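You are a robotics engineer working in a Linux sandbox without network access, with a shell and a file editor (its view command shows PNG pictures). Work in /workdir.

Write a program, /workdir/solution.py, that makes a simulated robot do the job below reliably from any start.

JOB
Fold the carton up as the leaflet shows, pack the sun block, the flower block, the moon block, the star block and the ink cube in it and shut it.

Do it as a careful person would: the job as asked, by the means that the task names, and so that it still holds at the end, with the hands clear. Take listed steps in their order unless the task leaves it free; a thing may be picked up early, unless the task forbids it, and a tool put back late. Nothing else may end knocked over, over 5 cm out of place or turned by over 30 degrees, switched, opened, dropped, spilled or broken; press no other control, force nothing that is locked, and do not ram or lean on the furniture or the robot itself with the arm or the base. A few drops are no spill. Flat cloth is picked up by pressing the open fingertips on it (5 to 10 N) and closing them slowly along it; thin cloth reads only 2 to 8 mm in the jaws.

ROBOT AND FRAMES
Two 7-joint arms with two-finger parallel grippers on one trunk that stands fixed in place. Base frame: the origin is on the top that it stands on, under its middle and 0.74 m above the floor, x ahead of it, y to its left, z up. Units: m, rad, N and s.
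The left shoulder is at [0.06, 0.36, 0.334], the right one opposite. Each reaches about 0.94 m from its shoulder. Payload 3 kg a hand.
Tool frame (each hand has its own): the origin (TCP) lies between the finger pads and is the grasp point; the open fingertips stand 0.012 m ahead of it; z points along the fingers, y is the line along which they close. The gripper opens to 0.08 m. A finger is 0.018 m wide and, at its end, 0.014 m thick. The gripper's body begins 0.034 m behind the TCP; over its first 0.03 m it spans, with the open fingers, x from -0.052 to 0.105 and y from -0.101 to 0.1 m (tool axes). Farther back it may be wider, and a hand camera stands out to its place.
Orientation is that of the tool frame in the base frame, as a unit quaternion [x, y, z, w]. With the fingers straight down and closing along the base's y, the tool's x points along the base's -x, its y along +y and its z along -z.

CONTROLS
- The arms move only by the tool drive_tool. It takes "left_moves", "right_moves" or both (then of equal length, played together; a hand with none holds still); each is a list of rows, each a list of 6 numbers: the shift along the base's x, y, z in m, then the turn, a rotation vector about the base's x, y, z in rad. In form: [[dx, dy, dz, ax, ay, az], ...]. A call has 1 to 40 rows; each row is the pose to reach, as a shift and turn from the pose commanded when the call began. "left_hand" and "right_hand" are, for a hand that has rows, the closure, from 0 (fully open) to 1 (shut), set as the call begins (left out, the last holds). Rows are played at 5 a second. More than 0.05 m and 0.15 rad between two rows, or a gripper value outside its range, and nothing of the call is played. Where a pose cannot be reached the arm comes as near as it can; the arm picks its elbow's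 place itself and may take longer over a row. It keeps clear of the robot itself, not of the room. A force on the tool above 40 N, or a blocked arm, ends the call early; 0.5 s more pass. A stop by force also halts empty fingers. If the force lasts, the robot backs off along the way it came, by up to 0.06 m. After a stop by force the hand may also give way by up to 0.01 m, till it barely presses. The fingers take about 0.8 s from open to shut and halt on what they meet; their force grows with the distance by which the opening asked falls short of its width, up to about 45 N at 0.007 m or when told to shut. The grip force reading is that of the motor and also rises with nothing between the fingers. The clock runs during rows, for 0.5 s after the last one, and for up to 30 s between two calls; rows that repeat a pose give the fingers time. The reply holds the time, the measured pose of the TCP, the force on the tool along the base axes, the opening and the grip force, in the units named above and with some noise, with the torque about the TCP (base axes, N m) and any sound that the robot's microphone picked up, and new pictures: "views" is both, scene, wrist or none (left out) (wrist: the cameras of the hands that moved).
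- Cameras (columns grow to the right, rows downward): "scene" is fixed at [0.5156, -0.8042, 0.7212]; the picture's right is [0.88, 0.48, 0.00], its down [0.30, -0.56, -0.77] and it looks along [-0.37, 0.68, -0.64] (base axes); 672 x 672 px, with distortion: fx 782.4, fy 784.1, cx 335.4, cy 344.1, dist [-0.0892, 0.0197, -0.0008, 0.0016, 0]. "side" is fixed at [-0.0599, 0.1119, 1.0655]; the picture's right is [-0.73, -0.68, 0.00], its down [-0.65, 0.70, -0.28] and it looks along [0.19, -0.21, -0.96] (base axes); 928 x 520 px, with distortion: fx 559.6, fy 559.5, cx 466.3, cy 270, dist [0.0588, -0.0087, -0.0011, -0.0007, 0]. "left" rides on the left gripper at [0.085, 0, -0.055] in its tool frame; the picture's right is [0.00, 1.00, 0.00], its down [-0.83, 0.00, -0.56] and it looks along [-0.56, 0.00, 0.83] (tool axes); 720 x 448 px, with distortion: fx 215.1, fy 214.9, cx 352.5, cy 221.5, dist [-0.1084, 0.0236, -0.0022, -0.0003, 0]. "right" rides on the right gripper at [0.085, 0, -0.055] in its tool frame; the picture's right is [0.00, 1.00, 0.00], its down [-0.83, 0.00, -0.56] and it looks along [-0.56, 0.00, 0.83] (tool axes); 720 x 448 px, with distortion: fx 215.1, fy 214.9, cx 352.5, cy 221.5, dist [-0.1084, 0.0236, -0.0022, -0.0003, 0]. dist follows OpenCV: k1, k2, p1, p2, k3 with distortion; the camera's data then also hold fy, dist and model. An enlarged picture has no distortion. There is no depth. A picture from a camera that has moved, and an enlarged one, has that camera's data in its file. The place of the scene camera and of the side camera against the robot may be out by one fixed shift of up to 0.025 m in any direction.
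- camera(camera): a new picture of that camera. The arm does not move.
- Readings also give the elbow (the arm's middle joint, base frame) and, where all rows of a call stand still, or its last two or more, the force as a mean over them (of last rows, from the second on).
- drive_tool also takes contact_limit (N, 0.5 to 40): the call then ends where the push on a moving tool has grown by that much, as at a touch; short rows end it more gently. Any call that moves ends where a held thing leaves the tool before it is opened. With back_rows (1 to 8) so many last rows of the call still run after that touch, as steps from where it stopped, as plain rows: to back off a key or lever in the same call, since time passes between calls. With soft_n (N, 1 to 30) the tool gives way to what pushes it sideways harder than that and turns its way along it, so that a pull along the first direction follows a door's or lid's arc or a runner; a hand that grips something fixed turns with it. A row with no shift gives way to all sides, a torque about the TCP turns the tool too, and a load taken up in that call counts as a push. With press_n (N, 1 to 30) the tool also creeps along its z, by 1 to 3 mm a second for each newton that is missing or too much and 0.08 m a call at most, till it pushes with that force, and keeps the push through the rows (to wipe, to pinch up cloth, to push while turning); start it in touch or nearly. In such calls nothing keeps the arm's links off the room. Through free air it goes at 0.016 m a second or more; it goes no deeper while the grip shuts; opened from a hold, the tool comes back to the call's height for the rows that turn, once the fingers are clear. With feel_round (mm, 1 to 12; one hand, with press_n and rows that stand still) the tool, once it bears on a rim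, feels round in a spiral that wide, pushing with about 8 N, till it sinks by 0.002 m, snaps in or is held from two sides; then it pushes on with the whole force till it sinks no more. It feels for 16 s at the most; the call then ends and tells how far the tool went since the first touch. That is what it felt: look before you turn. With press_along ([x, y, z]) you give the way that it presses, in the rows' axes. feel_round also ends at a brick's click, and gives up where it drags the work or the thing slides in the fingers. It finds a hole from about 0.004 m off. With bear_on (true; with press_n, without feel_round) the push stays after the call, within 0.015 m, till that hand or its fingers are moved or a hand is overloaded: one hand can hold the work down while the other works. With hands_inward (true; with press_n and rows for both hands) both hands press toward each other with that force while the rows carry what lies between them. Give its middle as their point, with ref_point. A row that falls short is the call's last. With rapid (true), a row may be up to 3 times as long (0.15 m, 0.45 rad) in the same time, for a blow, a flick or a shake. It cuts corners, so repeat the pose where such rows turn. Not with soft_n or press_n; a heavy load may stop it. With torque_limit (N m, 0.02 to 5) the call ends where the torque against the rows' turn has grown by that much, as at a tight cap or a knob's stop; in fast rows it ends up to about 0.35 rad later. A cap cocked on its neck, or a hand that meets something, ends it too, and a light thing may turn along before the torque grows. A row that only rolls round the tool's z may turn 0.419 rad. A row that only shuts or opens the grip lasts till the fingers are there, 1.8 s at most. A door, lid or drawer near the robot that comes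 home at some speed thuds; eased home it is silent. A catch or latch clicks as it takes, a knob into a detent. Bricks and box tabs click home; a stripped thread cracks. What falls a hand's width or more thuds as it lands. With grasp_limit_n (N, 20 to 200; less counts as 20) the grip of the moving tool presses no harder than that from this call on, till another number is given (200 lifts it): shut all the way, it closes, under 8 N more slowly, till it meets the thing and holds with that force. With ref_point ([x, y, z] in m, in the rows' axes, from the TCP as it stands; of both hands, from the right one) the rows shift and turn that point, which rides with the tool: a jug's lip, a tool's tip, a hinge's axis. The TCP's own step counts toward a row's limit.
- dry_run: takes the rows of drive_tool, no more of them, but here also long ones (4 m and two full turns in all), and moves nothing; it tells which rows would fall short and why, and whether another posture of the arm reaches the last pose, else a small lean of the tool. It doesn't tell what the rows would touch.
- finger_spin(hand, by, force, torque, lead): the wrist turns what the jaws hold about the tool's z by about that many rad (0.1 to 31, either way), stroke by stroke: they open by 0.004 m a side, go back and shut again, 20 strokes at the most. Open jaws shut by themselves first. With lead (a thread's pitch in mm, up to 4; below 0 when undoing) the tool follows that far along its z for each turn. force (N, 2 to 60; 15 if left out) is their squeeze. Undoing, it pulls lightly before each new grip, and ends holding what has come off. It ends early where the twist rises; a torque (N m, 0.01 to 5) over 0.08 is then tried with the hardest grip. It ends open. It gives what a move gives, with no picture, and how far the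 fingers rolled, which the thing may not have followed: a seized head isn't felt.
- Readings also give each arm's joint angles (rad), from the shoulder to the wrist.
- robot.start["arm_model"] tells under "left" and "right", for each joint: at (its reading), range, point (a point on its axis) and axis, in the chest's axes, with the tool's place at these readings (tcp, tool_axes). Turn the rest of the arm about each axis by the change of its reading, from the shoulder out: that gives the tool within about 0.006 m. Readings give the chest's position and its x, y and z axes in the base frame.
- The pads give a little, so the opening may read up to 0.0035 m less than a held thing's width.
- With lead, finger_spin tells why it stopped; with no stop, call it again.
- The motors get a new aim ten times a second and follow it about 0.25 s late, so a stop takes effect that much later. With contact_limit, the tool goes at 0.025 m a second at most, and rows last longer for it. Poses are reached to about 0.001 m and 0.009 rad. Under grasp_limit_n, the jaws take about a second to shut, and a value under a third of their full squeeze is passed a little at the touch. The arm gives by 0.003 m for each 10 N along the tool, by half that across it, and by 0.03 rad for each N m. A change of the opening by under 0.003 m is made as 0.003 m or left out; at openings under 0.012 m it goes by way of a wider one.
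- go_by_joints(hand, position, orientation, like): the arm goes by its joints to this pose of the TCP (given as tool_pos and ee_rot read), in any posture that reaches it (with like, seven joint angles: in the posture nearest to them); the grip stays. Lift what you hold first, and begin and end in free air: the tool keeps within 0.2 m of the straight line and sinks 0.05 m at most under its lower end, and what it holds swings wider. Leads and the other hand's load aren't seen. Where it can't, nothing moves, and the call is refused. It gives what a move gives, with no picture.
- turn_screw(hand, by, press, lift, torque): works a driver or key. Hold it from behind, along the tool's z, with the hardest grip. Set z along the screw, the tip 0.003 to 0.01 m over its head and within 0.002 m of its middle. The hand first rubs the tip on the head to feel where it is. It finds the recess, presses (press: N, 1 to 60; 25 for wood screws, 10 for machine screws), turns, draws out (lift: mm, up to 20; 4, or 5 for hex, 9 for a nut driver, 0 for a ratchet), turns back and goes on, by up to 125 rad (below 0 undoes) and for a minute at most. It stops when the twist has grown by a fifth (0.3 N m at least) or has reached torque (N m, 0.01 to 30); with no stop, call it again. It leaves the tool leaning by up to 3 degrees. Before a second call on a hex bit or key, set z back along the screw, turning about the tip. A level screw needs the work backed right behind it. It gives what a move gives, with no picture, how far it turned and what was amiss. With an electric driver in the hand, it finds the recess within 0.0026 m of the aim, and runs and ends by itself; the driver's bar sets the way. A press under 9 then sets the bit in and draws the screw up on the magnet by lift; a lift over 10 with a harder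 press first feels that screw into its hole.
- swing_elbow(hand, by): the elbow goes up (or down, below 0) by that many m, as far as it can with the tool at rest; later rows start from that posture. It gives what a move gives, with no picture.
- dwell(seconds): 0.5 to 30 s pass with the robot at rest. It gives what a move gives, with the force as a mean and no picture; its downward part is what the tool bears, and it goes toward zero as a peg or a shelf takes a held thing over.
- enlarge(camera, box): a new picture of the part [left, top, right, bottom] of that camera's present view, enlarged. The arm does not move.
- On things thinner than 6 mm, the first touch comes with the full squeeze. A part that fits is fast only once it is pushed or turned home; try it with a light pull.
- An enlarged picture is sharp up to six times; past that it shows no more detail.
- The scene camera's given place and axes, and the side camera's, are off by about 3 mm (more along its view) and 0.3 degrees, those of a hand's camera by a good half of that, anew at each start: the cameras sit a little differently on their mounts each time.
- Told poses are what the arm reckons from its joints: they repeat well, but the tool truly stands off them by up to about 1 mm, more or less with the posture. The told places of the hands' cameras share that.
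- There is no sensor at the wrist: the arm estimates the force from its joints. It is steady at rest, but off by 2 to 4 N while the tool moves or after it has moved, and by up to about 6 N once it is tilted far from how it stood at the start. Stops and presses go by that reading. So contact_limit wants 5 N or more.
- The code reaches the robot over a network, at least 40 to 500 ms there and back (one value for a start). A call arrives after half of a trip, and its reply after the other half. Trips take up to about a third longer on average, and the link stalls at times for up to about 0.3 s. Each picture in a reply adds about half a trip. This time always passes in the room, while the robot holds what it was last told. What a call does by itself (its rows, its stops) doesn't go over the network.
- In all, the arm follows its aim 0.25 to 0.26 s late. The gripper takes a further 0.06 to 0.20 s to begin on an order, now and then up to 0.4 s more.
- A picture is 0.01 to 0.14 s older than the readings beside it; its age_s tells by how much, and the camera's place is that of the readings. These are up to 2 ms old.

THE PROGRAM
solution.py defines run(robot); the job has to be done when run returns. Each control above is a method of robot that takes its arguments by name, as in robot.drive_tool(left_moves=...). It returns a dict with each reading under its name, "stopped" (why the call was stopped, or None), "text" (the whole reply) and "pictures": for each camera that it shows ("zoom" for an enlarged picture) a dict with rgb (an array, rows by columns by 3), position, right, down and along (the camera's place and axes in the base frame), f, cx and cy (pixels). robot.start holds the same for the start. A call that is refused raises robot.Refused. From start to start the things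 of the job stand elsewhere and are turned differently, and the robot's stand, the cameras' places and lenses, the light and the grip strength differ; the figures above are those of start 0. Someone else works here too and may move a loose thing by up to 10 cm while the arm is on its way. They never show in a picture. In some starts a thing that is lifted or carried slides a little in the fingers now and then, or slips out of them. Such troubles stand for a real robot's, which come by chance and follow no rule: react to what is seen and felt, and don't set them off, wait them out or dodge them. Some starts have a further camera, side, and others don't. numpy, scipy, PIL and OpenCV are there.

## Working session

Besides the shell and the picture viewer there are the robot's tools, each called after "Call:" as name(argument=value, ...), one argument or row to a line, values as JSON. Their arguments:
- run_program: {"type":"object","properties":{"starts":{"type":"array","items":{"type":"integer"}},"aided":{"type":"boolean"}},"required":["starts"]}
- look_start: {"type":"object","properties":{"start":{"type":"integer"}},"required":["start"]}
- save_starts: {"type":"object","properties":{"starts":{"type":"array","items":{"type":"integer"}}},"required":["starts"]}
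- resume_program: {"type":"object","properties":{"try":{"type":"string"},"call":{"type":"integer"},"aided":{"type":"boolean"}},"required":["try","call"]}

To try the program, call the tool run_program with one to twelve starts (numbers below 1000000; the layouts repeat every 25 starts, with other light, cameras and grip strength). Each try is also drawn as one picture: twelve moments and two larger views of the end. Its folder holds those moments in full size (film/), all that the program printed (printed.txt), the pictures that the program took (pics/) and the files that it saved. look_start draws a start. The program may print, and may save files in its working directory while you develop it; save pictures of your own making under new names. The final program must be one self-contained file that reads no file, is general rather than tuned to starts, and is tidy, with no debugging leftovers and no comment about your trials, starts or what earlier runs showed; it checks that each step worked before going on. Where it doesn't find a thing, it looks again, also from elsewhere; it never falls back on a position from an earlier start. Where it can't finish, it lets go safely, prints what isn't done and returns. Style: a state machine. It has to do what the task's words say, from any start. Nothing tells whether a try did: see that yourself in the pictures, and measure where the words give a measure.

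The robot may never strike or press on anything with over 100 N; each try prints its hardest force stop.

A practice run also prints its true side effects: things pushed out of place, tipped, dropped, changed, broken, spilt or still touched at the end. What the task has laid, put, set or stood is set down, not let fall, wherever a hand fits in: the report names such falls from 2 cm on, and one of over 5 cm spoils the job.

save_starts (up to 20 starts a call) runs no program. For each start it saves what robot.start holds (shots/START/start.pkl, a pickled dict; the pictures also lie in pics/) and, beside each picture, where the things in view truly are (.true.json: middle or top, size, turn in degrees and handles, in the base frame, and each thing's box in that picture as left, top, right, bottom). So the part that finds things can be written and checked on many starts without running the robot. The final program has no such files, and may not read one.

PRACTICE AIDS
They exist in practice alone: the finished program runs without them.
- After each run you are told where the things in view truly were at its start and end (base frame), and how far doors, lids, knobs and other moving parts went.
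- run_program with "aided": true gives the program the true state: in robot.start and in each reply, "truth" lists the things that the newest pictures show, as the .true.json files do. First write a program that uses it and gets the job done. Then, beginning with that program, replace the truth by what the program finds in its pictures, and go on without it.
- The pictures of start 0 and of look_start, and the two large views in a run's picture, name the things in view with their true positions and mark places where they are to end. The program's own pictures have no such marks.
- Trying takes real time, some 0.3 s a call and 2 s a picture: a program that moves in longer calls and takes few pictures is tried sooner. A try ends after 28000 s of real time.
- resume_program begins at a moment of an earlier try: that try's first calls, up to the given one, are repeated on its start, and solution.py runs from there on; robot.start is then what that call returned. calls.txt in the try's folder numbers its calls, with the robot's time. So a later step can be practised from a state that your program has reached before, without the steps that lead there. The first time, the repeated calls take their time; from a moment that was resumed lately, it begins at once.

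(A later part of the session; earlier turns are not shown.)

```bash
cd /workdir; ls; ls dev; cat dev/lib0.py; cat mk fk lg
```

```text
__pycache__
chk.py
dev
fk
lg
lw
mk
mont.py
mz.py
parts.py
pics
r1.py
rect.py
runs
shots
solution.py
start0
tape.py
top.py
truths.py
v
aik.py
box.py
e1.py
e10.py
e11.py
e12.py
e13.py
e14.py
e15.py
e16.py
e17.py
e18.py
e19.py
e2.py
e20.py
e21.py
e3.py
e4.py
e5.py
e6.py
e7.py
e8.py
e9.py
fake.py
kin.py
lib0.py
replay.py
rob.py
s1.py
s2.py
s3.py
s4.py
s5.py
sim.py
st.py
t.py
t1.py
t10.py
t11.py
t12.py
t2.py
t3.py
t4.py
t5.py
t6.py
t7.py
t8.py
t9.py
import numpy as np, cv2, pickle, time
from scipy.spatial.transform import Rotation as Rot
np.set_printoptions(precision=4,suppress=True,linewidth=200)
_log=open('log.txt','w')
def print(*a):
    _log.write(' '.join(map(str,a))+'\n'); _log.flush()
def unit(v):
    v=np.asarray(v,float); return v/np.linalg.norm(v)
def rot(axis,deg): return Rot.from_rotvec(unit(axis)*np.radians(deg)).as_matrix()
def frame(z,x):
    z=unit(z); x=unit(np.asarray(x,float)-z*(z@x)); return np.c_[x,np.cross(z,x),z]
UP=np.array([0,0,1.])
def down(az,lean=0,lean_az=None):
    "fingers down, camera toward azimuth az; the body leans by lean deg toward azimuth lean_az"
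    a=np.radians(az); R=frame([0,0,-1],[np.cos(a),np.sin(a),0])
    if lean:
        b=np.radians(az if lean_az is None else lean_az)
        R=rot([-np.sin(b),np.cos(b),0],lean)@R
    return R
def project(c,P):
    d=np.asarray(P)-np.array(c['position']); z=d@np.array(c['along']); x=d@np.array(c['right'])/z; y=d@np.array(c['down'])/z
    if 'dist' in c:
        k1,k2,p1,p2,k3=c['dist']; r2=x*x+y*y; g=1+k1*r2+k2*r2**2+k3*r2**3
        x,y=x*g+2*p1*x*y+p2*(r2+2*x*x), y*g+p1*(r2+2*y*y)+2*p2*x*y
    return c['cx']+c['f']*x, c['cy']+c.get('fy',c['f'])*y
def _grid(x,y,z,r):
    g=[np.linspace(a+r,b-r,max(1,int(np.ceil((b-a-2*r)/r))+1)) if b-a>2*r else [(a+b)/2] for a,b in (x,y,z)]
    return [[i,j,k,r*1.1] for i in g[0] for j in g[1] for k in g[2]]
HS=np.array(_grid((-.024,.024),(-.102,.102),(-.1,-.034),.016)+_grid((-.054,-.022),(-.02,.02),(-.09,-.04),.015)+[[.085,0,-.055,.022],[.055,0,-.085,.012]]+[[0,0,z,.046] for z in (-.13,-.16,-.19,-.22,-.25)])
def hand_gap(a,b):
    A=a[0]+HS[:,:3]@a[1].T; B=b[0]+HS[:,:3]@b[1].T
    return (np.linalg.norm(A[:,None]-B[None],axis=2)-HS[:,3,None]-HS[None,:,3]).min()
class Bot:
    def __init__(s,robot):
        s.r=robot; s.last=robot.start; s.cmd={}; s.T={}; s.pics=dict(robot.start.get('pictures',{})); s.note(robot.start); s.n=0
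        for h in ('left','right'): s.sync(h)
    def note(s,o):
        if 'left_tool_pos' in o: s.last=o
        for t in o.get('truth',[]) or []: s.T[t['name']]=t
        if o.get('pictures'): s.fresh=[t['name'] for t in o.get('truth',[])]
        s.pics.update(o.get('pictures',{}) or {})
    def pose(s,h): return np.array(s.last[h+'_tool_pos']),Rot.from_quat(s.last[h+'_ee_rot']).as_matrix()
    def force(s,h): return np.array(s.last[h+'_wrist_force'])
    def sync(s,h): s.cmd[h]=s.pose(h)
    def show(s,tag='',hs=('left','right')):
        o=s.last
        print(f"[{tag}] #{getattr(s.r,'_n',0)} t={o['t']}", 'STOP '+str(o['stopped'])[:110] if o['stopped'] else '')
        for h in hs:
            p,R=s.pose(h); cp,cR=s.cmd[h]
            f=lambda a,n=1:' '.join(f'{x:.{n}f}' for x in a)
            print(f"   {h[0]} p={f(p*1000,0)} e={f((p-cp)*1000)} F={f(o[h+'_wrist_force'],0)} op={o[h+'_opening']*1000:.0f}"+(f" q={f(o[h+'_joint angles'])}" if "out of" in o["text"] else ''))
        ex=[l for l in o['text'].split('\n') if not l.startswith(('t:','left_','right_','chest','pictures','stopped','left joints allow','stops so far','right joints allow'))]
        if ex: print('   ',ex)
    def go(s,left=None,right=None,step=0.03,turn=0.13,hold=0,grip=None,tag='',**kw):
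        ways={h:(w if isinstance(w,list) else [w]) for h,w in (('left',left),('right',right)) if w is not None}
        m=max(len(w) for w in ways.values())
        for h in ways: ways[h]=[s.cmd[h]]+ways[h]+[ways[h][-1]]*(m-len(ways[h]))
        path={h:[] for h in ways}
        for i in range(m):
            n=1
            for h,w in ways.items():
                n=max(n,np.linalg.norm(w[i+1][0]-w[i][0])/step,Rot.from_matrix(w[i+1][1]@w[i][1].T).magnitude()/turn)
            n=int(np.ceil(n-1e-6))
            for h,w in ways.items():
                rv=Rot.from_matrix(w[i+1][1]@w[i][1].T).as_rotvec()
                for k in range(1,n+1):
                    path[h].append((w[i][0]+(w[i+1][0]-w[i][0])*k/n,Rot.from_rotvec(rv*k/n).as_matrix()@w[i][1]))
        for h in path: path[h]+=[path[h][-1]]*hold
        N=len(next(iter(path.values())))
        gaps=[hand_gap(*[path[h][i] if h in path else s.cmd[h] for h in ('left','right')]) for i in range(N)]
        if min(gaps)<0.015: print('   hand gap',round(min(gaps)*1000),'at row',int(np.argmin(gaps)),'of',N)
        if min(gaps)<0.001 and not getattr(s,'daring',0): s.cam('scene'); raise SystemExit
        for a in range(0,N,40):
            args=dict(kw)
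            if a+40<N: args.pop('views',None)
            for h in path:
                p0,R0=s.cmd[h]
                args[h+'_moves']=[[*map(float,p-p0),*map(float,Rot.from_matrix(R@R0.T).as_rotvec())] for p,R in path[h][a:a+40]]
                if grip and h in grip: args[h+'_hand']=float(grip[h])
            o=s.r.drive_tool(**args); s.note(o); s.n+=1
            for h in path: s.cmd[h]=path[h][a:a+40][-1]
            if 'out of reach' in o['text']:
                s.show(tag,list(path)); s.cam('scene'); raise SystemExit
            if o['stopped'] or 'press_n' in kw or 'soft_n' in kw:
                if o['stopped']: s.show(tag,list(path))
                for h in path: s.sync(h)
                if o['stopped']:
                    if 'passed its limit at' in o['stopped'] and 'contact_limit' not in kw: s.cam('scene'); raise SystemExit
                    return o
        s.show(tag,('left','right') if getattr(s,'both',0) else list(path))
        return o
    def by(s,h,d,**kw):
        p,R=s.cmd[h]; return s.go(**{h:(p+np.array(d,float),R)},**kw)
    def joints(s,h,p,R,like=None):
        kw={} if like is None else {'like':[float(x) for x in like]}
        o=s.r.go_by_joints(hand=h,position=[float(x) for x in p],orientation=[float(x) for x in Rot.from_matrix(R).as_quat()],**kw); s.note(o); s.cmd[h]=(np.array(p,float),R); s.show('joints')
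    def cam(s,c):
        o=s.r.camera(camera=c); s.note(o); return o['pictures'][c]
    def zoom(s,cam,p,w):
        c=s.pics[cam]; u,v=project(c,p); r=w*c['f']/((np.array(p)-c['position'])@c['along'])
        H,W=c['rgb'].shape[:2]
        box=[int(max(0,u-r*W/H)),int(max(0,v-r)),int(min(W,u+r*W/H)),int(min(H,v+r))]
        o=s.r.enlarge(camera=cam,box=box); s.note(o); s.fresh=[t['name'] for t in o.get('truth',[])]; return o['pictures']['zoom']
    def carton(s):
        c=s.T['carton']; print('   carton',c['centre'],c['yaw'],c['tilt'],{''.join(w[0] for w in n[7:].split()):t['now'] for n,t in s.T.items() if n.startswith('carton ') and abs(t.get('now',0))>0.5 and n in s.fresh})
        o=np.array(c['centre']); o[2]=0; return o,rot(UP,c['yaw'])
TIP=0.0131
class Box:
    def __init__(s,x,y,yaw): s.o=np.array([x,y,0.]); s.yaw=yaw; s.C=rot(UP,yaw)
    def W(s,u,v,z): return s.o+s.C@np.array([u,v,z])*0.001
    def pose(s,uvz,az,pt=(0,0),lean=0,lean_az=None):
        "tool point pt (x,y in mm at the fingertips) at uvz; azimuths in the carton frame"
        R=down(s.yaw+az,lean,None if lean_az is None else s.yaw+lean_az)
        return (s.W(*uvz)-R@np.array([pt[0]*0.001,pt[1]*0.001,TIP]),R)
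#!/bin/bash
# mk exp [run call]
cd /workdir
if [ -n "$2" ]; then R="('$(ls -d /workdir/runs/$2*)/tape.pkl',$3)"; else R=None; fi
(cat dev/lib0.py dev/s[0-9].py dev/$1.py; echo "_RESUME=$R"; cat dev/replay.py) > solution.py
python3 -m py_compile solution.py && echo ok $R
#!/bin/bash
cd /workdir; ./mk $1 $2 $3 >/dev/null && python3 dev/fake.py 034 $4
#!/bin/bash
date; f=$(ls -td /workdir/runs/*|head -1); echo $f
if grep -q '=== live' $f/log.txt; then sed -n '/=== live/,$p' $f/log.txt; else cat $f/log.txt; fi | awk '/^\[\] #[0-9]+ t=[0-9.]+ $/{skip=1;next} /^   [lr] p=/{if(skip&&$0!~/q=/)next; printf " %s",$0;next} {skip=0; printf "\n%s",$0}' | sed 's/   */ /g' | cut -c1-260 | tail -${1:-200}
```

```bash
cd /workdir; for f in dev/s1.py dev/s2.py dev/s3.py dev/s4.py dev/s5.py dev/e21.py; do echo "#### $f"; cat $f; done
```

```text
#### dev/s1.py
HAND={1:'left',-1:'right'}
class X: pass
def rep(x,cam='right'): x.b.note(x.r.enlarge(camera=cam,box=[60,40,660,413])); x.b.carton()
def sides(x):
    b=x.b; robot=x.r; dz=x.dz={1:0,-1:0}
    x.B=Box(0.2443,-0.093,-165)
    def P(s,u,z,lean=0,v=20): return x.B.pose((s*u,v,z+dz[s]),0,(-s*9.5,0),lean,0 if s>0 else 180)
    b.go(left=[P(1,136,100)],right=[(np.array([0.5,-0.05,0.38]),down(200)),P(-1,136,300)],grip={'left':0.4,'right':0.4})
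    def both(seq,**kw): return b.go(left=[P(1,*a) for a in seq],right=[P(-1,*a) for a in seq],hold=1,**kw)
    both([(136,6)])
    both([(136,-2)],step=0.002,tag='touch')
    for s,h in HAND.items(): dz[s]=(b.pose(h)[0][2]-TIP)*1000
    both([(136,0.3,-3),(132,0.3,-3),(130,0,-3),(128,-0.3,-3),(128,6,-3)],step=0.003,tag='edge')
    x.B=Box(0.24,-0.135,180)
    both([(128,6,-3)],step=0.01,turn=0.05,tag='carried')
    def gap(): return (b.pose('right')[0][0]-b.pose('left')[0][0])*1000
    both([(128,13,-3)],step=0.003); g0=gap()
    for u in (124,122,120,118,116.5):
        both([(u,13,-3)],step=0.002,tag=f'sq {u}'); print('shrunk',g0-gap())
        if g0-gap()>2.5: break
    def dig(t,pre,lean=-3):
        t=np.radians(t); r=48.5-pre; return (81.8+r*np.cos(t)+0.7*np.sin(t),1.5+r*np.sin(t)-0.7*np.cos(t),lean)
    both([dig(20,7),dig(25,6.5),dig(30,6),dig(35,6),dig(42,6)],step=0.003,tag='42')
    both([dig(35,5),dig(28,3),dig(22,0),dig(20,-5),(134,4,0),(127.5,6,0)],step=0.005,tag='seat')
    def arc(t,pre,lean=0):
        t=np.radians(t); return (81.8+48.5*np.cos(t)+1.5*np.sin(t)-pre, min(39,48.5*np.sin(t)-10),lean)
    def over(t,r=38):
        a=np.radians(t); k=(t-90)/60
        return (81.8+r*np.cos(a)+1.5*np.sin(a),1.5+r*np.sin(a)-1.5*np.cos(a),15*min(1,k*1.2))
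    def one(s,seq,**kw): return b.go(**{HAND[s]:[P(s,*a) for a in seq]},hold=1,**kw)
    for s in (-1,1):
        one(s,[arc(25,3),arc(30,4),arc(38,4),arc(45,3)]+[arc(t,2) for t in (55,65,75,90)],step=0.005,tag='90')
        one(s,[over(t) for t in (105,115,125,133,141)],step=0.007,tag='over'); rep(x)
        robot.dwell(seconds=10)
        one(s,[over(t) for t in (125,115,105,95)]+[(96,39,0)],step=0.01,tag='off')
        if s<0: one(s,[(96,20,10),(96,9,18),(84.8,9,18)],step=0.007,tag='low stop')
        rep(x)
    b.go(left=P(1,100,80),right=P(-1,100,80,10),tag='up'); rep(x)
FING=np.array([[sx*w,sy*t,TIP-h] for sx in (1,-1) for sy in (1,-1) for h,w,t in ((0.0005,0.0093,0.013),(0.016,0.0095,0.014),(0.021,0.01,0.018),(0.026,0.0103,0.022),(0.031,0.0107,0.0255))])
def ear_pose(x,s,e,phi,r=40,z=20,off=0,up=0):
    B=x.B; a=np.radians(phi); d=np.array([-s*np.sin(a),e*np.cos(a),0]); n=np.array([s*np.cos(a),e*np.sin(a),0])
    az=e*s*(phi if s>0 else min(phi,70 if e<0 else 50))
    along=np.interp(phi,[0,45,90],[(12,6,0),(23,17,10)][e>0]) if s>0 else 0
    L=4*n-along*d
    R=down(B.yaw+az,np.linalg.norm(L),B.yaw+np.degrees(np.arctan2(L[1],L[0])))
    Q=FING@R.T@B.C*1000; zt=z-Q[:,2].min(); Q[:,2]+=zt
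    k=Q[Q[:,2]<50]; w=np.exp(-(k@n)/1.5); c=(k*w[:,None]).sum(0)/w.sum()
    p=np.array([s*82,e*68,0])+(r-c@d)*d+(1.5+off-(k@n).min())*n
    return B.W(p[0],p[1],zt+up),R
def hold_wall(x,s,v,az,z=32):
    b=x.b; h=HAND[s]
    b.go(**{h:[x.B.pose((s*84,v,80),az)]},grip={h:0.55})
    b.go(**{h:[x.B.pose((s*84,v,z),az)]},step=0.015)
    b.go(**{h:[x.B.pose((s*82,v,z),az)]},grip={h:1},hold=4)
    b.go(**{h:[x.B.pose((s*82,v,z-2),az)]},hold=1,tag='held')
def free_wall(x,s):
    b=x.b; h=HAND[s]
    b.by(h,[0,0,0.002],grip={h:0.6},hold=3); b.by(h,[0,0,0.05])
def ear(x,s,e,top=156,log=False,off=14):
    b=x.b; h=HAND[-e]
    def E(phi,**k): return ear_pose(x,s,e,phi,**k)
    b.go(**{h:[E(0,off=off,up=42)]},grip={h:1})
    b.go(**{h:[E(0,off=off)]},step=0.015)
    for a,c in ((0,45),(45,90),(90,125),(125,top)) if log else ((0,top),):
        b.go(**{h:[E(p) for p in np.linspace(a,c,2+int(c-a)//12)]},step=0.01,hold=1,tag=f'ear {c}'); rep(x,h)
    x.r.dwell(seconds=10)
    if log: b.go(**{h:[E(p) for p in np.linspace(top-10,120,3)]},step=0.012,hold=1,tag='ear 120'); rep(x,h)
    b.go(**{h:[E(p) for p in np.linspace(120 if log else top-10,80,6)]+[E(75,off=4),E(75,off=4,up=42)]},step=0.012,hold=1,tag='ear off'); rep(x,h)
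#### dev/s2.py
def press(x,h,uv,az,n=6):
    b=x.b
    b.go(**{h:[x.B.pose((*uv,62),az)]},grip={h:0})
    b.go(**{h:[x.B.pose((*uv,8),az)]},step=0.02)
    b.go(**{h:[x.B.pose((*uv,3-n),az)]},step=0.002,hold=1,tag='press')
def shift(x):
    b=x.b; B=x.B
    W=lambda p,az:(np.array(p),down(az))
    b.go(right=[W((0.42,-0.16,0.12),200)])
    b.go(left=[W((0.2,-0.08,0.1),170),W((0.28,0.04,0.12),140),W((0.42,0.27,0.2),120)],grip={'left':0})
    b.go(right=[W((0.3,0,0.1),240),W((0.18,0.085,0.08),270)],grip={'right':0})
    b.go(right=[W((0.18,0.085,0.016),270)],step=0.02)
    b.go(right=[W((0.18,0.165,0.016),270)],step=0.008,tag='tray'); b.go(right=[W((0.18,0.155,0.016),270),W((0.19,0.13,0.1),270)],views='wrist')
    hold_wall(x,-1,20,90)
    x.B=Box(0.275,-0.02,180)
    b.go(right=x.B.pose((-82,20,33),90),step=0.01,hold=1,tag='shifted'); rep(x)
    free_wall(x,-1)
def ears(x):
    b=x.b; B=x.B
    press(x,'right',(-35,155),90)
    ear(x,-1,-1,log=True)
    ear(x,1,-1,log=True)
    b.go(right=B.pose((-35,155,62),90))
    press(x,'left',(-28,-155),-90)
    ear(x,-1,1)
    ear(x,1,1,off=26)
    b.go(right=[*[B.pose((u,50,z),170,(0,0),15,270) for u,z in ((116,64),(116,38),(91,38),(104,38),(104,64))]],step=0.012,tag='near wall'); rep(x)
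    b.go(left=B.pose((-40,-170,62),-90))
#### dev/s3.py
def front1(x):
    b=x.b; B=x.B
    def G(z,u=-82): return B.pose((u,42,z),90,(0,0),20,90)
    b.go(right=[B.pose((0,42,70),120,(0,0),10,270),G(66,-86)],grip={'right':0.55})
    b.go(right=[G(32,-86)],step=0.015); b.go(right=[G(32)],grip={'right':1},hold=4)
    L=103.6; B=x.B=Box(0.262,-0.03,180)
    def F(th,pre,lam,h=12):
        t=np.radians(th); l=np.radians(lam)
        return B.pose((-55,-72.4-L*np.cos(t)-1.5*np.sin(t)+h*np.sin(l)+pre,1.5+L*np.sin(t)-h*np.cos(l)),-90,(-9.5,0),lam,-90)
    b.go(left=F(9,-14,15),right=G(46),grip={'left':1},step=0.01,hold=1,tag='lifted'); rep(x,'left')
    b.go(left=F(9,3.5,15),step=0.003,hold=1,tag='seat'); rep(x,'left')
    b.go(left=[F(13,4,15),F(18,4,15)],right=[G(38),G(29.5)],step=0.003,hold=1,tag='18'); rep(x,'left')
    b.go(left=[F(t,3,15) for t in (25,32,40)],step=0.006,hold=1,tag='40'); rep(x,'left')
    b.both=1
    for a in ((50,2,12),(60,2,8),(70,1,5),(75,1,4),(80,1,3),(85,1,3),(90,0,3)):
        b.go(left=F(*a),step=0.006,hold=1,tag=str(a[0])); print(b.last['right_ft_torque'])
        if a[0] in (70,80,90): rep(x,'left')
    def T(ps,r=42):
        a=np.radians(ps); return B.pose((-45,-72.4+r*np.sin(a)-1.5*np.cos(a),50+r*np.cos(a)+1.5*np.sin(a)),-90,(-9.5,0),3+ps/6,-90)
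    for ps in (15,30,60,90):
        b.go(left=[T(ps-10),T(ps)],step=0.006,hold=1,tag=f'top {ps}'); rep(x,'left')
    x.r.dwell(seconds=5)
    b.go(left=[T(p) for p in (70,50,30,10)]+[F(t,-3,10) for t in (80,65,50)],step=0.012,hold=1,tag='off'); rep(x,'left')
def front2(x):
    b=x.b; B=x.B=Box(0.265,-0.07,180); b.both=0
    def Q(v,z,y,lam,u=10): return B.pose((u,v,z),0,(0,y),lam,-90)
    sg=np.sign((down(B.yaw)@[0,1,0])@(B.C@[0,1,0]))
    w=46
    b.go(left=[Q(-125,85,sg*(w/2+14),6)],right=B.pose((-82,44,31.5),90,(0,0),26,90),grip={'left':1-w/80}); rep(x,'left')
    def T(ps,r=42):
        a=np.radians(ps); return Q(-72.4+r*np.sin(a)-1.5*np.cos(a),50+r*np.cos(a)+1.5*np.sin(a),sg*(w/2+14),12)
    b.go(left=[Q(-108,78,sg*(w/2+14),12),Q(-85,87,sg*(w/2+14),12)]+[T(p) for p in (15,30,45,60,75)],step=0.008,hold=1,tag='75'); rep(x,'left')
    b.go(left=[Q(-31,54,sg*w/2,12),Q(-30,44,sg*w/2,12)],step=0.005,hold=1,tag='in'); rep(x,'left')
    b.go(left=[Q(-29.5,30,sg*w/2,12)],step=0.005,hold=1,tag='down'); rep(x,'left')
    b.go(right=B.pose((-82,44,33),90,(0,0),26,90),grip={'right':0.6},hold=3)
    b.go(right=[B.pose((-82,60,66),90,(0,0),26,90),B.pose((-82,130,80),90,(0,0),10,90)])
    for w,z in ((36,25),(28,21),(20,18),(13,16)):
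        b.go(left=Q(-74.4,z,-sg*w/2,0),grip={'left':1-w/80},step=0.005,hold=2,tag=f'w {w}'); rep(x,'left')
    b.go(left=Q(-74.4,16,-sg*4.5,0),grip={'left':1},hold=4,tag='shut'); rep(x,'left')
    b.go(left=Q(-69,16,0,0),grip={'left':0.6},hold=3); b.go(left=Q(-69,80,0,0),tag='free'); rep(x,'left')
def front3(x):
    b=x.b; B=x.B
    for z in (56,51,49,47,45):
        b.go(left=B.pose((0,-68,z),0),grip={'left':1},step=0.01 if z>55 else 0.002,hold=3,tag=f'top {z}')
        if z<50: rep(x,'left')
    b.go(left=B.pose((0,-68,70),0)); rep(x,'left')
#### dev/s4.py
def about(B,pose,vz,deg):
    "turn a pose about the carton's u axis through (v,z); deg>0 lifts the front"
    Q=rot(B.C[:,0],-deg); c=B.W(0,*vz); return (c+Q@(pose[0]-c),Q@pose[1])
def lidpt(psi,r,h=0):
    a=np.radians(psi); return 71.5+r*np.cos(a)-h*np.sin(a),1.5+r*np.sin(a)+h*np.cos(a)
def rock(x,top=75):
    b=x.b; B=x.B
    b.by('left',[0,0.03,0.16])
    b.joints('left',np.array([0.2,0.68,0.36]),down(235),like=[-1.2,-0.5,0,2.6,0,1.0,0])
    b.go(right=B.pose((-82,60,200),90))
    def G(z,B,l=33): return B.pose((-82,-33,z),90,(0,0),l,270)
    b.joints('right',*G(150,B,15),like=[0.8,0,0,2.5,0,0.7,-0.7])
    b.go(right=G(70,B),grip={'right':0.65})
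    b.go(right=G(31,B),step=0.015); b.go(right=G(31,B),grip={'right':1},hold=4)
    B=x.B=Box(0.255,-0.04,185); P=G(31,B)
    b.go(right=[P]+[about(B,P,(71.5,1.5),a) for a in np.linspace(0,top,12)[1:]],step=0.012,hold=2,tag='rock'); rep(x)
    x.r.dwell(seconds=10); b.cam('scene')
    b.go(right=[about(B,P,(71.5,1.5),a) for a in np.linspace(top,0,12)[1:]],step=0.015,hold=2,tag='back'); rep(x)
    B=x.B=Box(0.275,-0.07,195); P=G(31,B)
    b.go(right=P,step=0.01,turn=0.06,hold=1)
    b.go(right=P,grip={'right':0.65},hold=3); b.go(right=G(80,B)); b.cam('scene'); b.carton()
def twist(x):
    b=x.b; B=x.B
    def F(psi,d,r=15,u=-45):
        v,z=lidpt(psi,182.2); a=np.radians(d); return B.pose((u,v+r*np.cos(a),z+r*np.sin(a)),0,(0,0),90-d,90)
    b.go(right=[B.pose((-60,60,170),45),F(31,90,90),F(31,62,65)],grip={'right':0}); b.cam('scene'); b.cam('right')
    b.go(right=F(31,62),step=0.015); b.go(right=F(31,62),grip={'right':1},hold=4,tag='pinched'); rep(x)
    d0=62
    for psi,d in ((31,90),(31,120),(30,148)):
        b.go(right=[F(psi,a) for a in np.linspace(d0,d,5)[1:]],turn=0.1,hold=1,tag=f'twist {d}'); d0=d; b.cam('scene'); rep(x)
    x.r.dwell(seconds=10)
    b.go(right=[F(31,a) for a in np.linspace(148,105,5)[1:]],turn=0.1,hold=1)
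    b.go(right=F(31,105),grip={'right':0.3},hold=3); b.go(right=F(31,105,70)); b.cam('scene'); rep(x)
def pack(x):
    b=x.b; B=x.B
    spots=[(-28,44),(-28,8),(28,8),(-28,-28),(28,-28)]
    b.joints('left',np.array([0.02,0.68,0.36]),down(270),like=[-1.7,-0.6,0,2.6,0,1.2,0])
    b.go(right=[B.pose((-20,60,170),45)])
    for (px,py),(u,v) in zip([(0.221,0.213),(0.16,0.211)],spots[1:]):
        W=lambda z:(np.array([px,py,z+TIP]),down(271))
        b.go(right=[W(0.09),W(0.035)],grip={'right':0.4}); b.go(right=W(0.011),step=0.012)
        b.go(right=W(0.011),grip={'right':1},hold=4,tag='grip')
        b.go(right=[W(0.085),B.pose((u,v,85),90)]); b.go(right=B.pose((u,v,10.5),90),step=0.015,hold=1,tag='set')
        b.go(right=B.pose((u,v,10.5),90),grip={'right':0.52},hold=2); b.go(right=B.pose((u,v,85),90))
    b.cam('right'); b.carton()
def over(x):
    b=x.b; B=x.B
    def G(z,l=14,v=-42): return B.pose((-82,v,z),270,(0,0),l,270)
    def Pp(psi,gap=0,u=-55):
        v,z=lidpt(psi,182.2); return B.pose((u,v+11+gap,z-18),90)
    b.go(right=[B.pose((-55,100,170),90),B.pose((-55,250,160),90),Pp(32,14)],grip={'right':1})
    b.joints('left',np.array([0.38,0.3,0.3]),down(170),like=[0,-0.5,0,2.6,0,1.0,0])
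    b.joints('left',*G(160,0,-60),like=[0.6,0.2,0,2.6,0,0.3,-0.5])
    b.go(left=G(70,14,-50),grip={'left':0.65}); b.go(left=G(31),step=0.015); b.go(left=G(31),grip={'left':1},hold=4,tag='held')
    b.go(right=[Pp(a,0,u) for a,u in ((32,-55),(40,-55),(50,-50),(60,-45),(70,-40),(80,-35),(88,-30))],step=0.015,hold=1,tag='88'); rep(x)
    def Q(psi,d=115,u=-25,lean=10):
        a=np.radians(psi); return B.pose((u,71.5+d*np.cos(a)+1.5*np.sin(a),50.5+d*np.sin(a)-1.5*np.cos(a)),90,(-9.5,0),lean,90)
    for a in (106,):
        b.go(right=[Q(a-10),Q(a)],step=0.015,hold=1,tag=f'lid {a}'); b.cam('scene'); rep(x)
    x.Q=Q
def over2(x):
    b=x.b; B=x.B
    def K(psi,dv=0,u=-20,dz=0):
        a=np.radians(psi); return B.pose((u,71.5+133.3*np.cos(a)+dv,52+133.3*np.sin(a)+dz),90,(0,0),10,90)
    b.go(right=[K(106,13,dz=-3),K(106,8,dz=-2),K(106,0,dz=-2)],step=0.004,hold=1,tag='on top'); rep(x); b.cam('scene')
    def G(v,z,l): return B.pose((-82,v,z),270,(0,0),l,270)
    b.go(left=G(-42,31,14),grip={'left':0.7},hold=3); rep(x)
    b.go(left=[G(-48,58,14),G(-100,70,10),B.pose((-140,-130,130),270)],step=0.015); rep(x)
    for a in (120,135,150,160):
        b.go(right=[K(a-7,1),K(a,1)],step=0.01,hold=1,tag=f'lid {a}'); rep(x)
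    b.cam('scene'); x.r.dwell(seconds=10)
    b.go(right=[K(a,3) for a in (150,140,130,120,110)]+[B.pose((-30,60,200),90)],step=0.015,hold=1,tag='off'); rep(x); b.cam('scene')
#### dev/s5.py
def wings(x):
    b=x.b; robot=x.r; dz=x.dz; H,L=78,40; E=H+L
    b.by('left',[0,0.03,0.16])
    b.joints('left',np.array([0.4,0.33,0.3]),down(160),like=[0,-0.5,0,2.6,0,1.0,0])
    b.go(right=x.B.pose((-82,60,200),90))
    b.joints('right',*x.B.pose((-82,20,150),90),like=[0.8,0,0,2.5,0,0.7,-0.7]); hold_wall(x,-1,20,90)
    B=x.B=Box(0.24,0.03,180)
    b.go(right=B.pose((-82,20,33),90),step=0.01,hold=1,tag='shifted'); free_wall(x,-1)
    def P(s,u,z,lean=0,v=190): return B.pose((s*u,v,z+dz[s]),0,(-s*9.5,0),lean,0 if s>0 else 180)
    b.go(right=[B.pose((-100,100,100),45)],grip={'right':0.4}); b.joints('right',*P(-1,E+10,80),like=[-0.2,0.2,0.7,2.8,0,0.4,0.5])
    b.go(left=[P(1,60,200,0,0)],grip={'left':0.4}); b.joints('left',*P(1,112,150,0,170),like=[1.7,0.3,-0.1,2.3,0.2,0.6,1.3]); b.go(left=P(1,E+6,80)); rep(x,'left')
    V=[190]
    def both(seq,**kw): return b.go(left=[P(1,*a) for a in seq],right=[P(-1,*a) for a in seq],hold=1,**kw)
    P0=P
    def P(s,u,z,lean=0): return P0(s,u,z,lean,200)
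    both([(E+6,6)],grip={'left':0.8,'right':0.8})
    both([(E+6,0.3,-3),(E+2,0.3,-3),(E,0,-3),(E-2,-0.3,-3),(E-2,6,-3)],step=0.003,tag='edge')
    def gap(): return (b.pose('right')[0][0]-b.pose('left')[0][0])*1000
    both([(E-2,14,-3)],step=0.003,tag='lift'); g0=gap()
    for u in (6,8,10,12,13):
        both([(E-u,14,-3)],step=0.002,tag=f'sq {u}'); print('shrunk',g0-gap())
        if g0-gap()>4: break
    rep(x,'left'); robot.dwell(seconds=2)
    both([(E-4,11,-3),(E+2,7,-3),(E+4,4,-3),(E+4,0.5,-3)],step=0.003,tag='released'); rep(x,'left')
    def dig(t,pre,lean=-3,low=6):
        t=np.radians(t); r=L-pre; return (H+r*np.cos(t)+0.7*np.sin(t),max(0.5,1.5+r*np.sin(t)-low),lean)
    both([dig(8,2),dig(12,4),dig(18,6),dig(24,6)],step=0.003,tag='24'); rep(x,'left')
    both([dig(30,5,-2),dig(37,5,0),dig(45,5,2)],step=0.003,tag='45'); rep(x,'left'); robot.dwell(seconds=2)
    both([dig(35,4,2),dig(28,2,2),dig(22,0,2),dig(20,-5,2),(E+4,4,2),(E-2.5,6,2)],step=0.005,tag='seat'); rep(x,'left')
    def arc(t,pre,lean=4):
        t=np.radians(t); return (H+L*np.cos(t)+1.5*np.sin(t)-pre, min(L-9,L*np.sin(t)-10),lean)
    def over(t,r=30):
        a=np.radians(t); k=(t-90)/60
        return (H+r*np.cos(a)+1.5*np.sin(a),1.5+r*np.sin(a)-1.5*np.cos(a),4+11*min(1,k*1.2))
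    def one(s,seq,**kw): return b.go(**{HAND[s]:[P(s,*a) for a in seq]},hold=1,**kw)
    for s in (-1,1):
        one(s,[arc(27,3),arc(32,4),arc(38,4),arc(45,3)]+[arc(t,2) for t in (55,65,75,90)],step=0.005,tag='90'); rep(x,HAND[s])
        one(s,[over(t) for t in (105,115,125,135,145,155,162)],step=0.007,tag='over'); rep(x,HAND[s])
        robot.dwell(seconds=10)
        one(s,[over(t) for t in (145,125,115,105,95)]+[(H+14,31,4)],step=0.01,tag='off')
        if s<0: one(s,[(H+14,20,10),(H+14,7,18),(H+3,7,18)],step=0.007,tag='low stop')
        rep(x,HAND[s])
    b.go(left=P(1,100,80),right=P(-1,100,80,10),tag='up'); rep(x,'left'); rep(x); b.cam('scene')
#### dev/e21.py
def run(robot):
    x=X(); x.r=robot; b=x.b=Bot(robot)
    sides(x); shift(x); ears(x); front1(x); front2(x); front3(x); wings(x)
```

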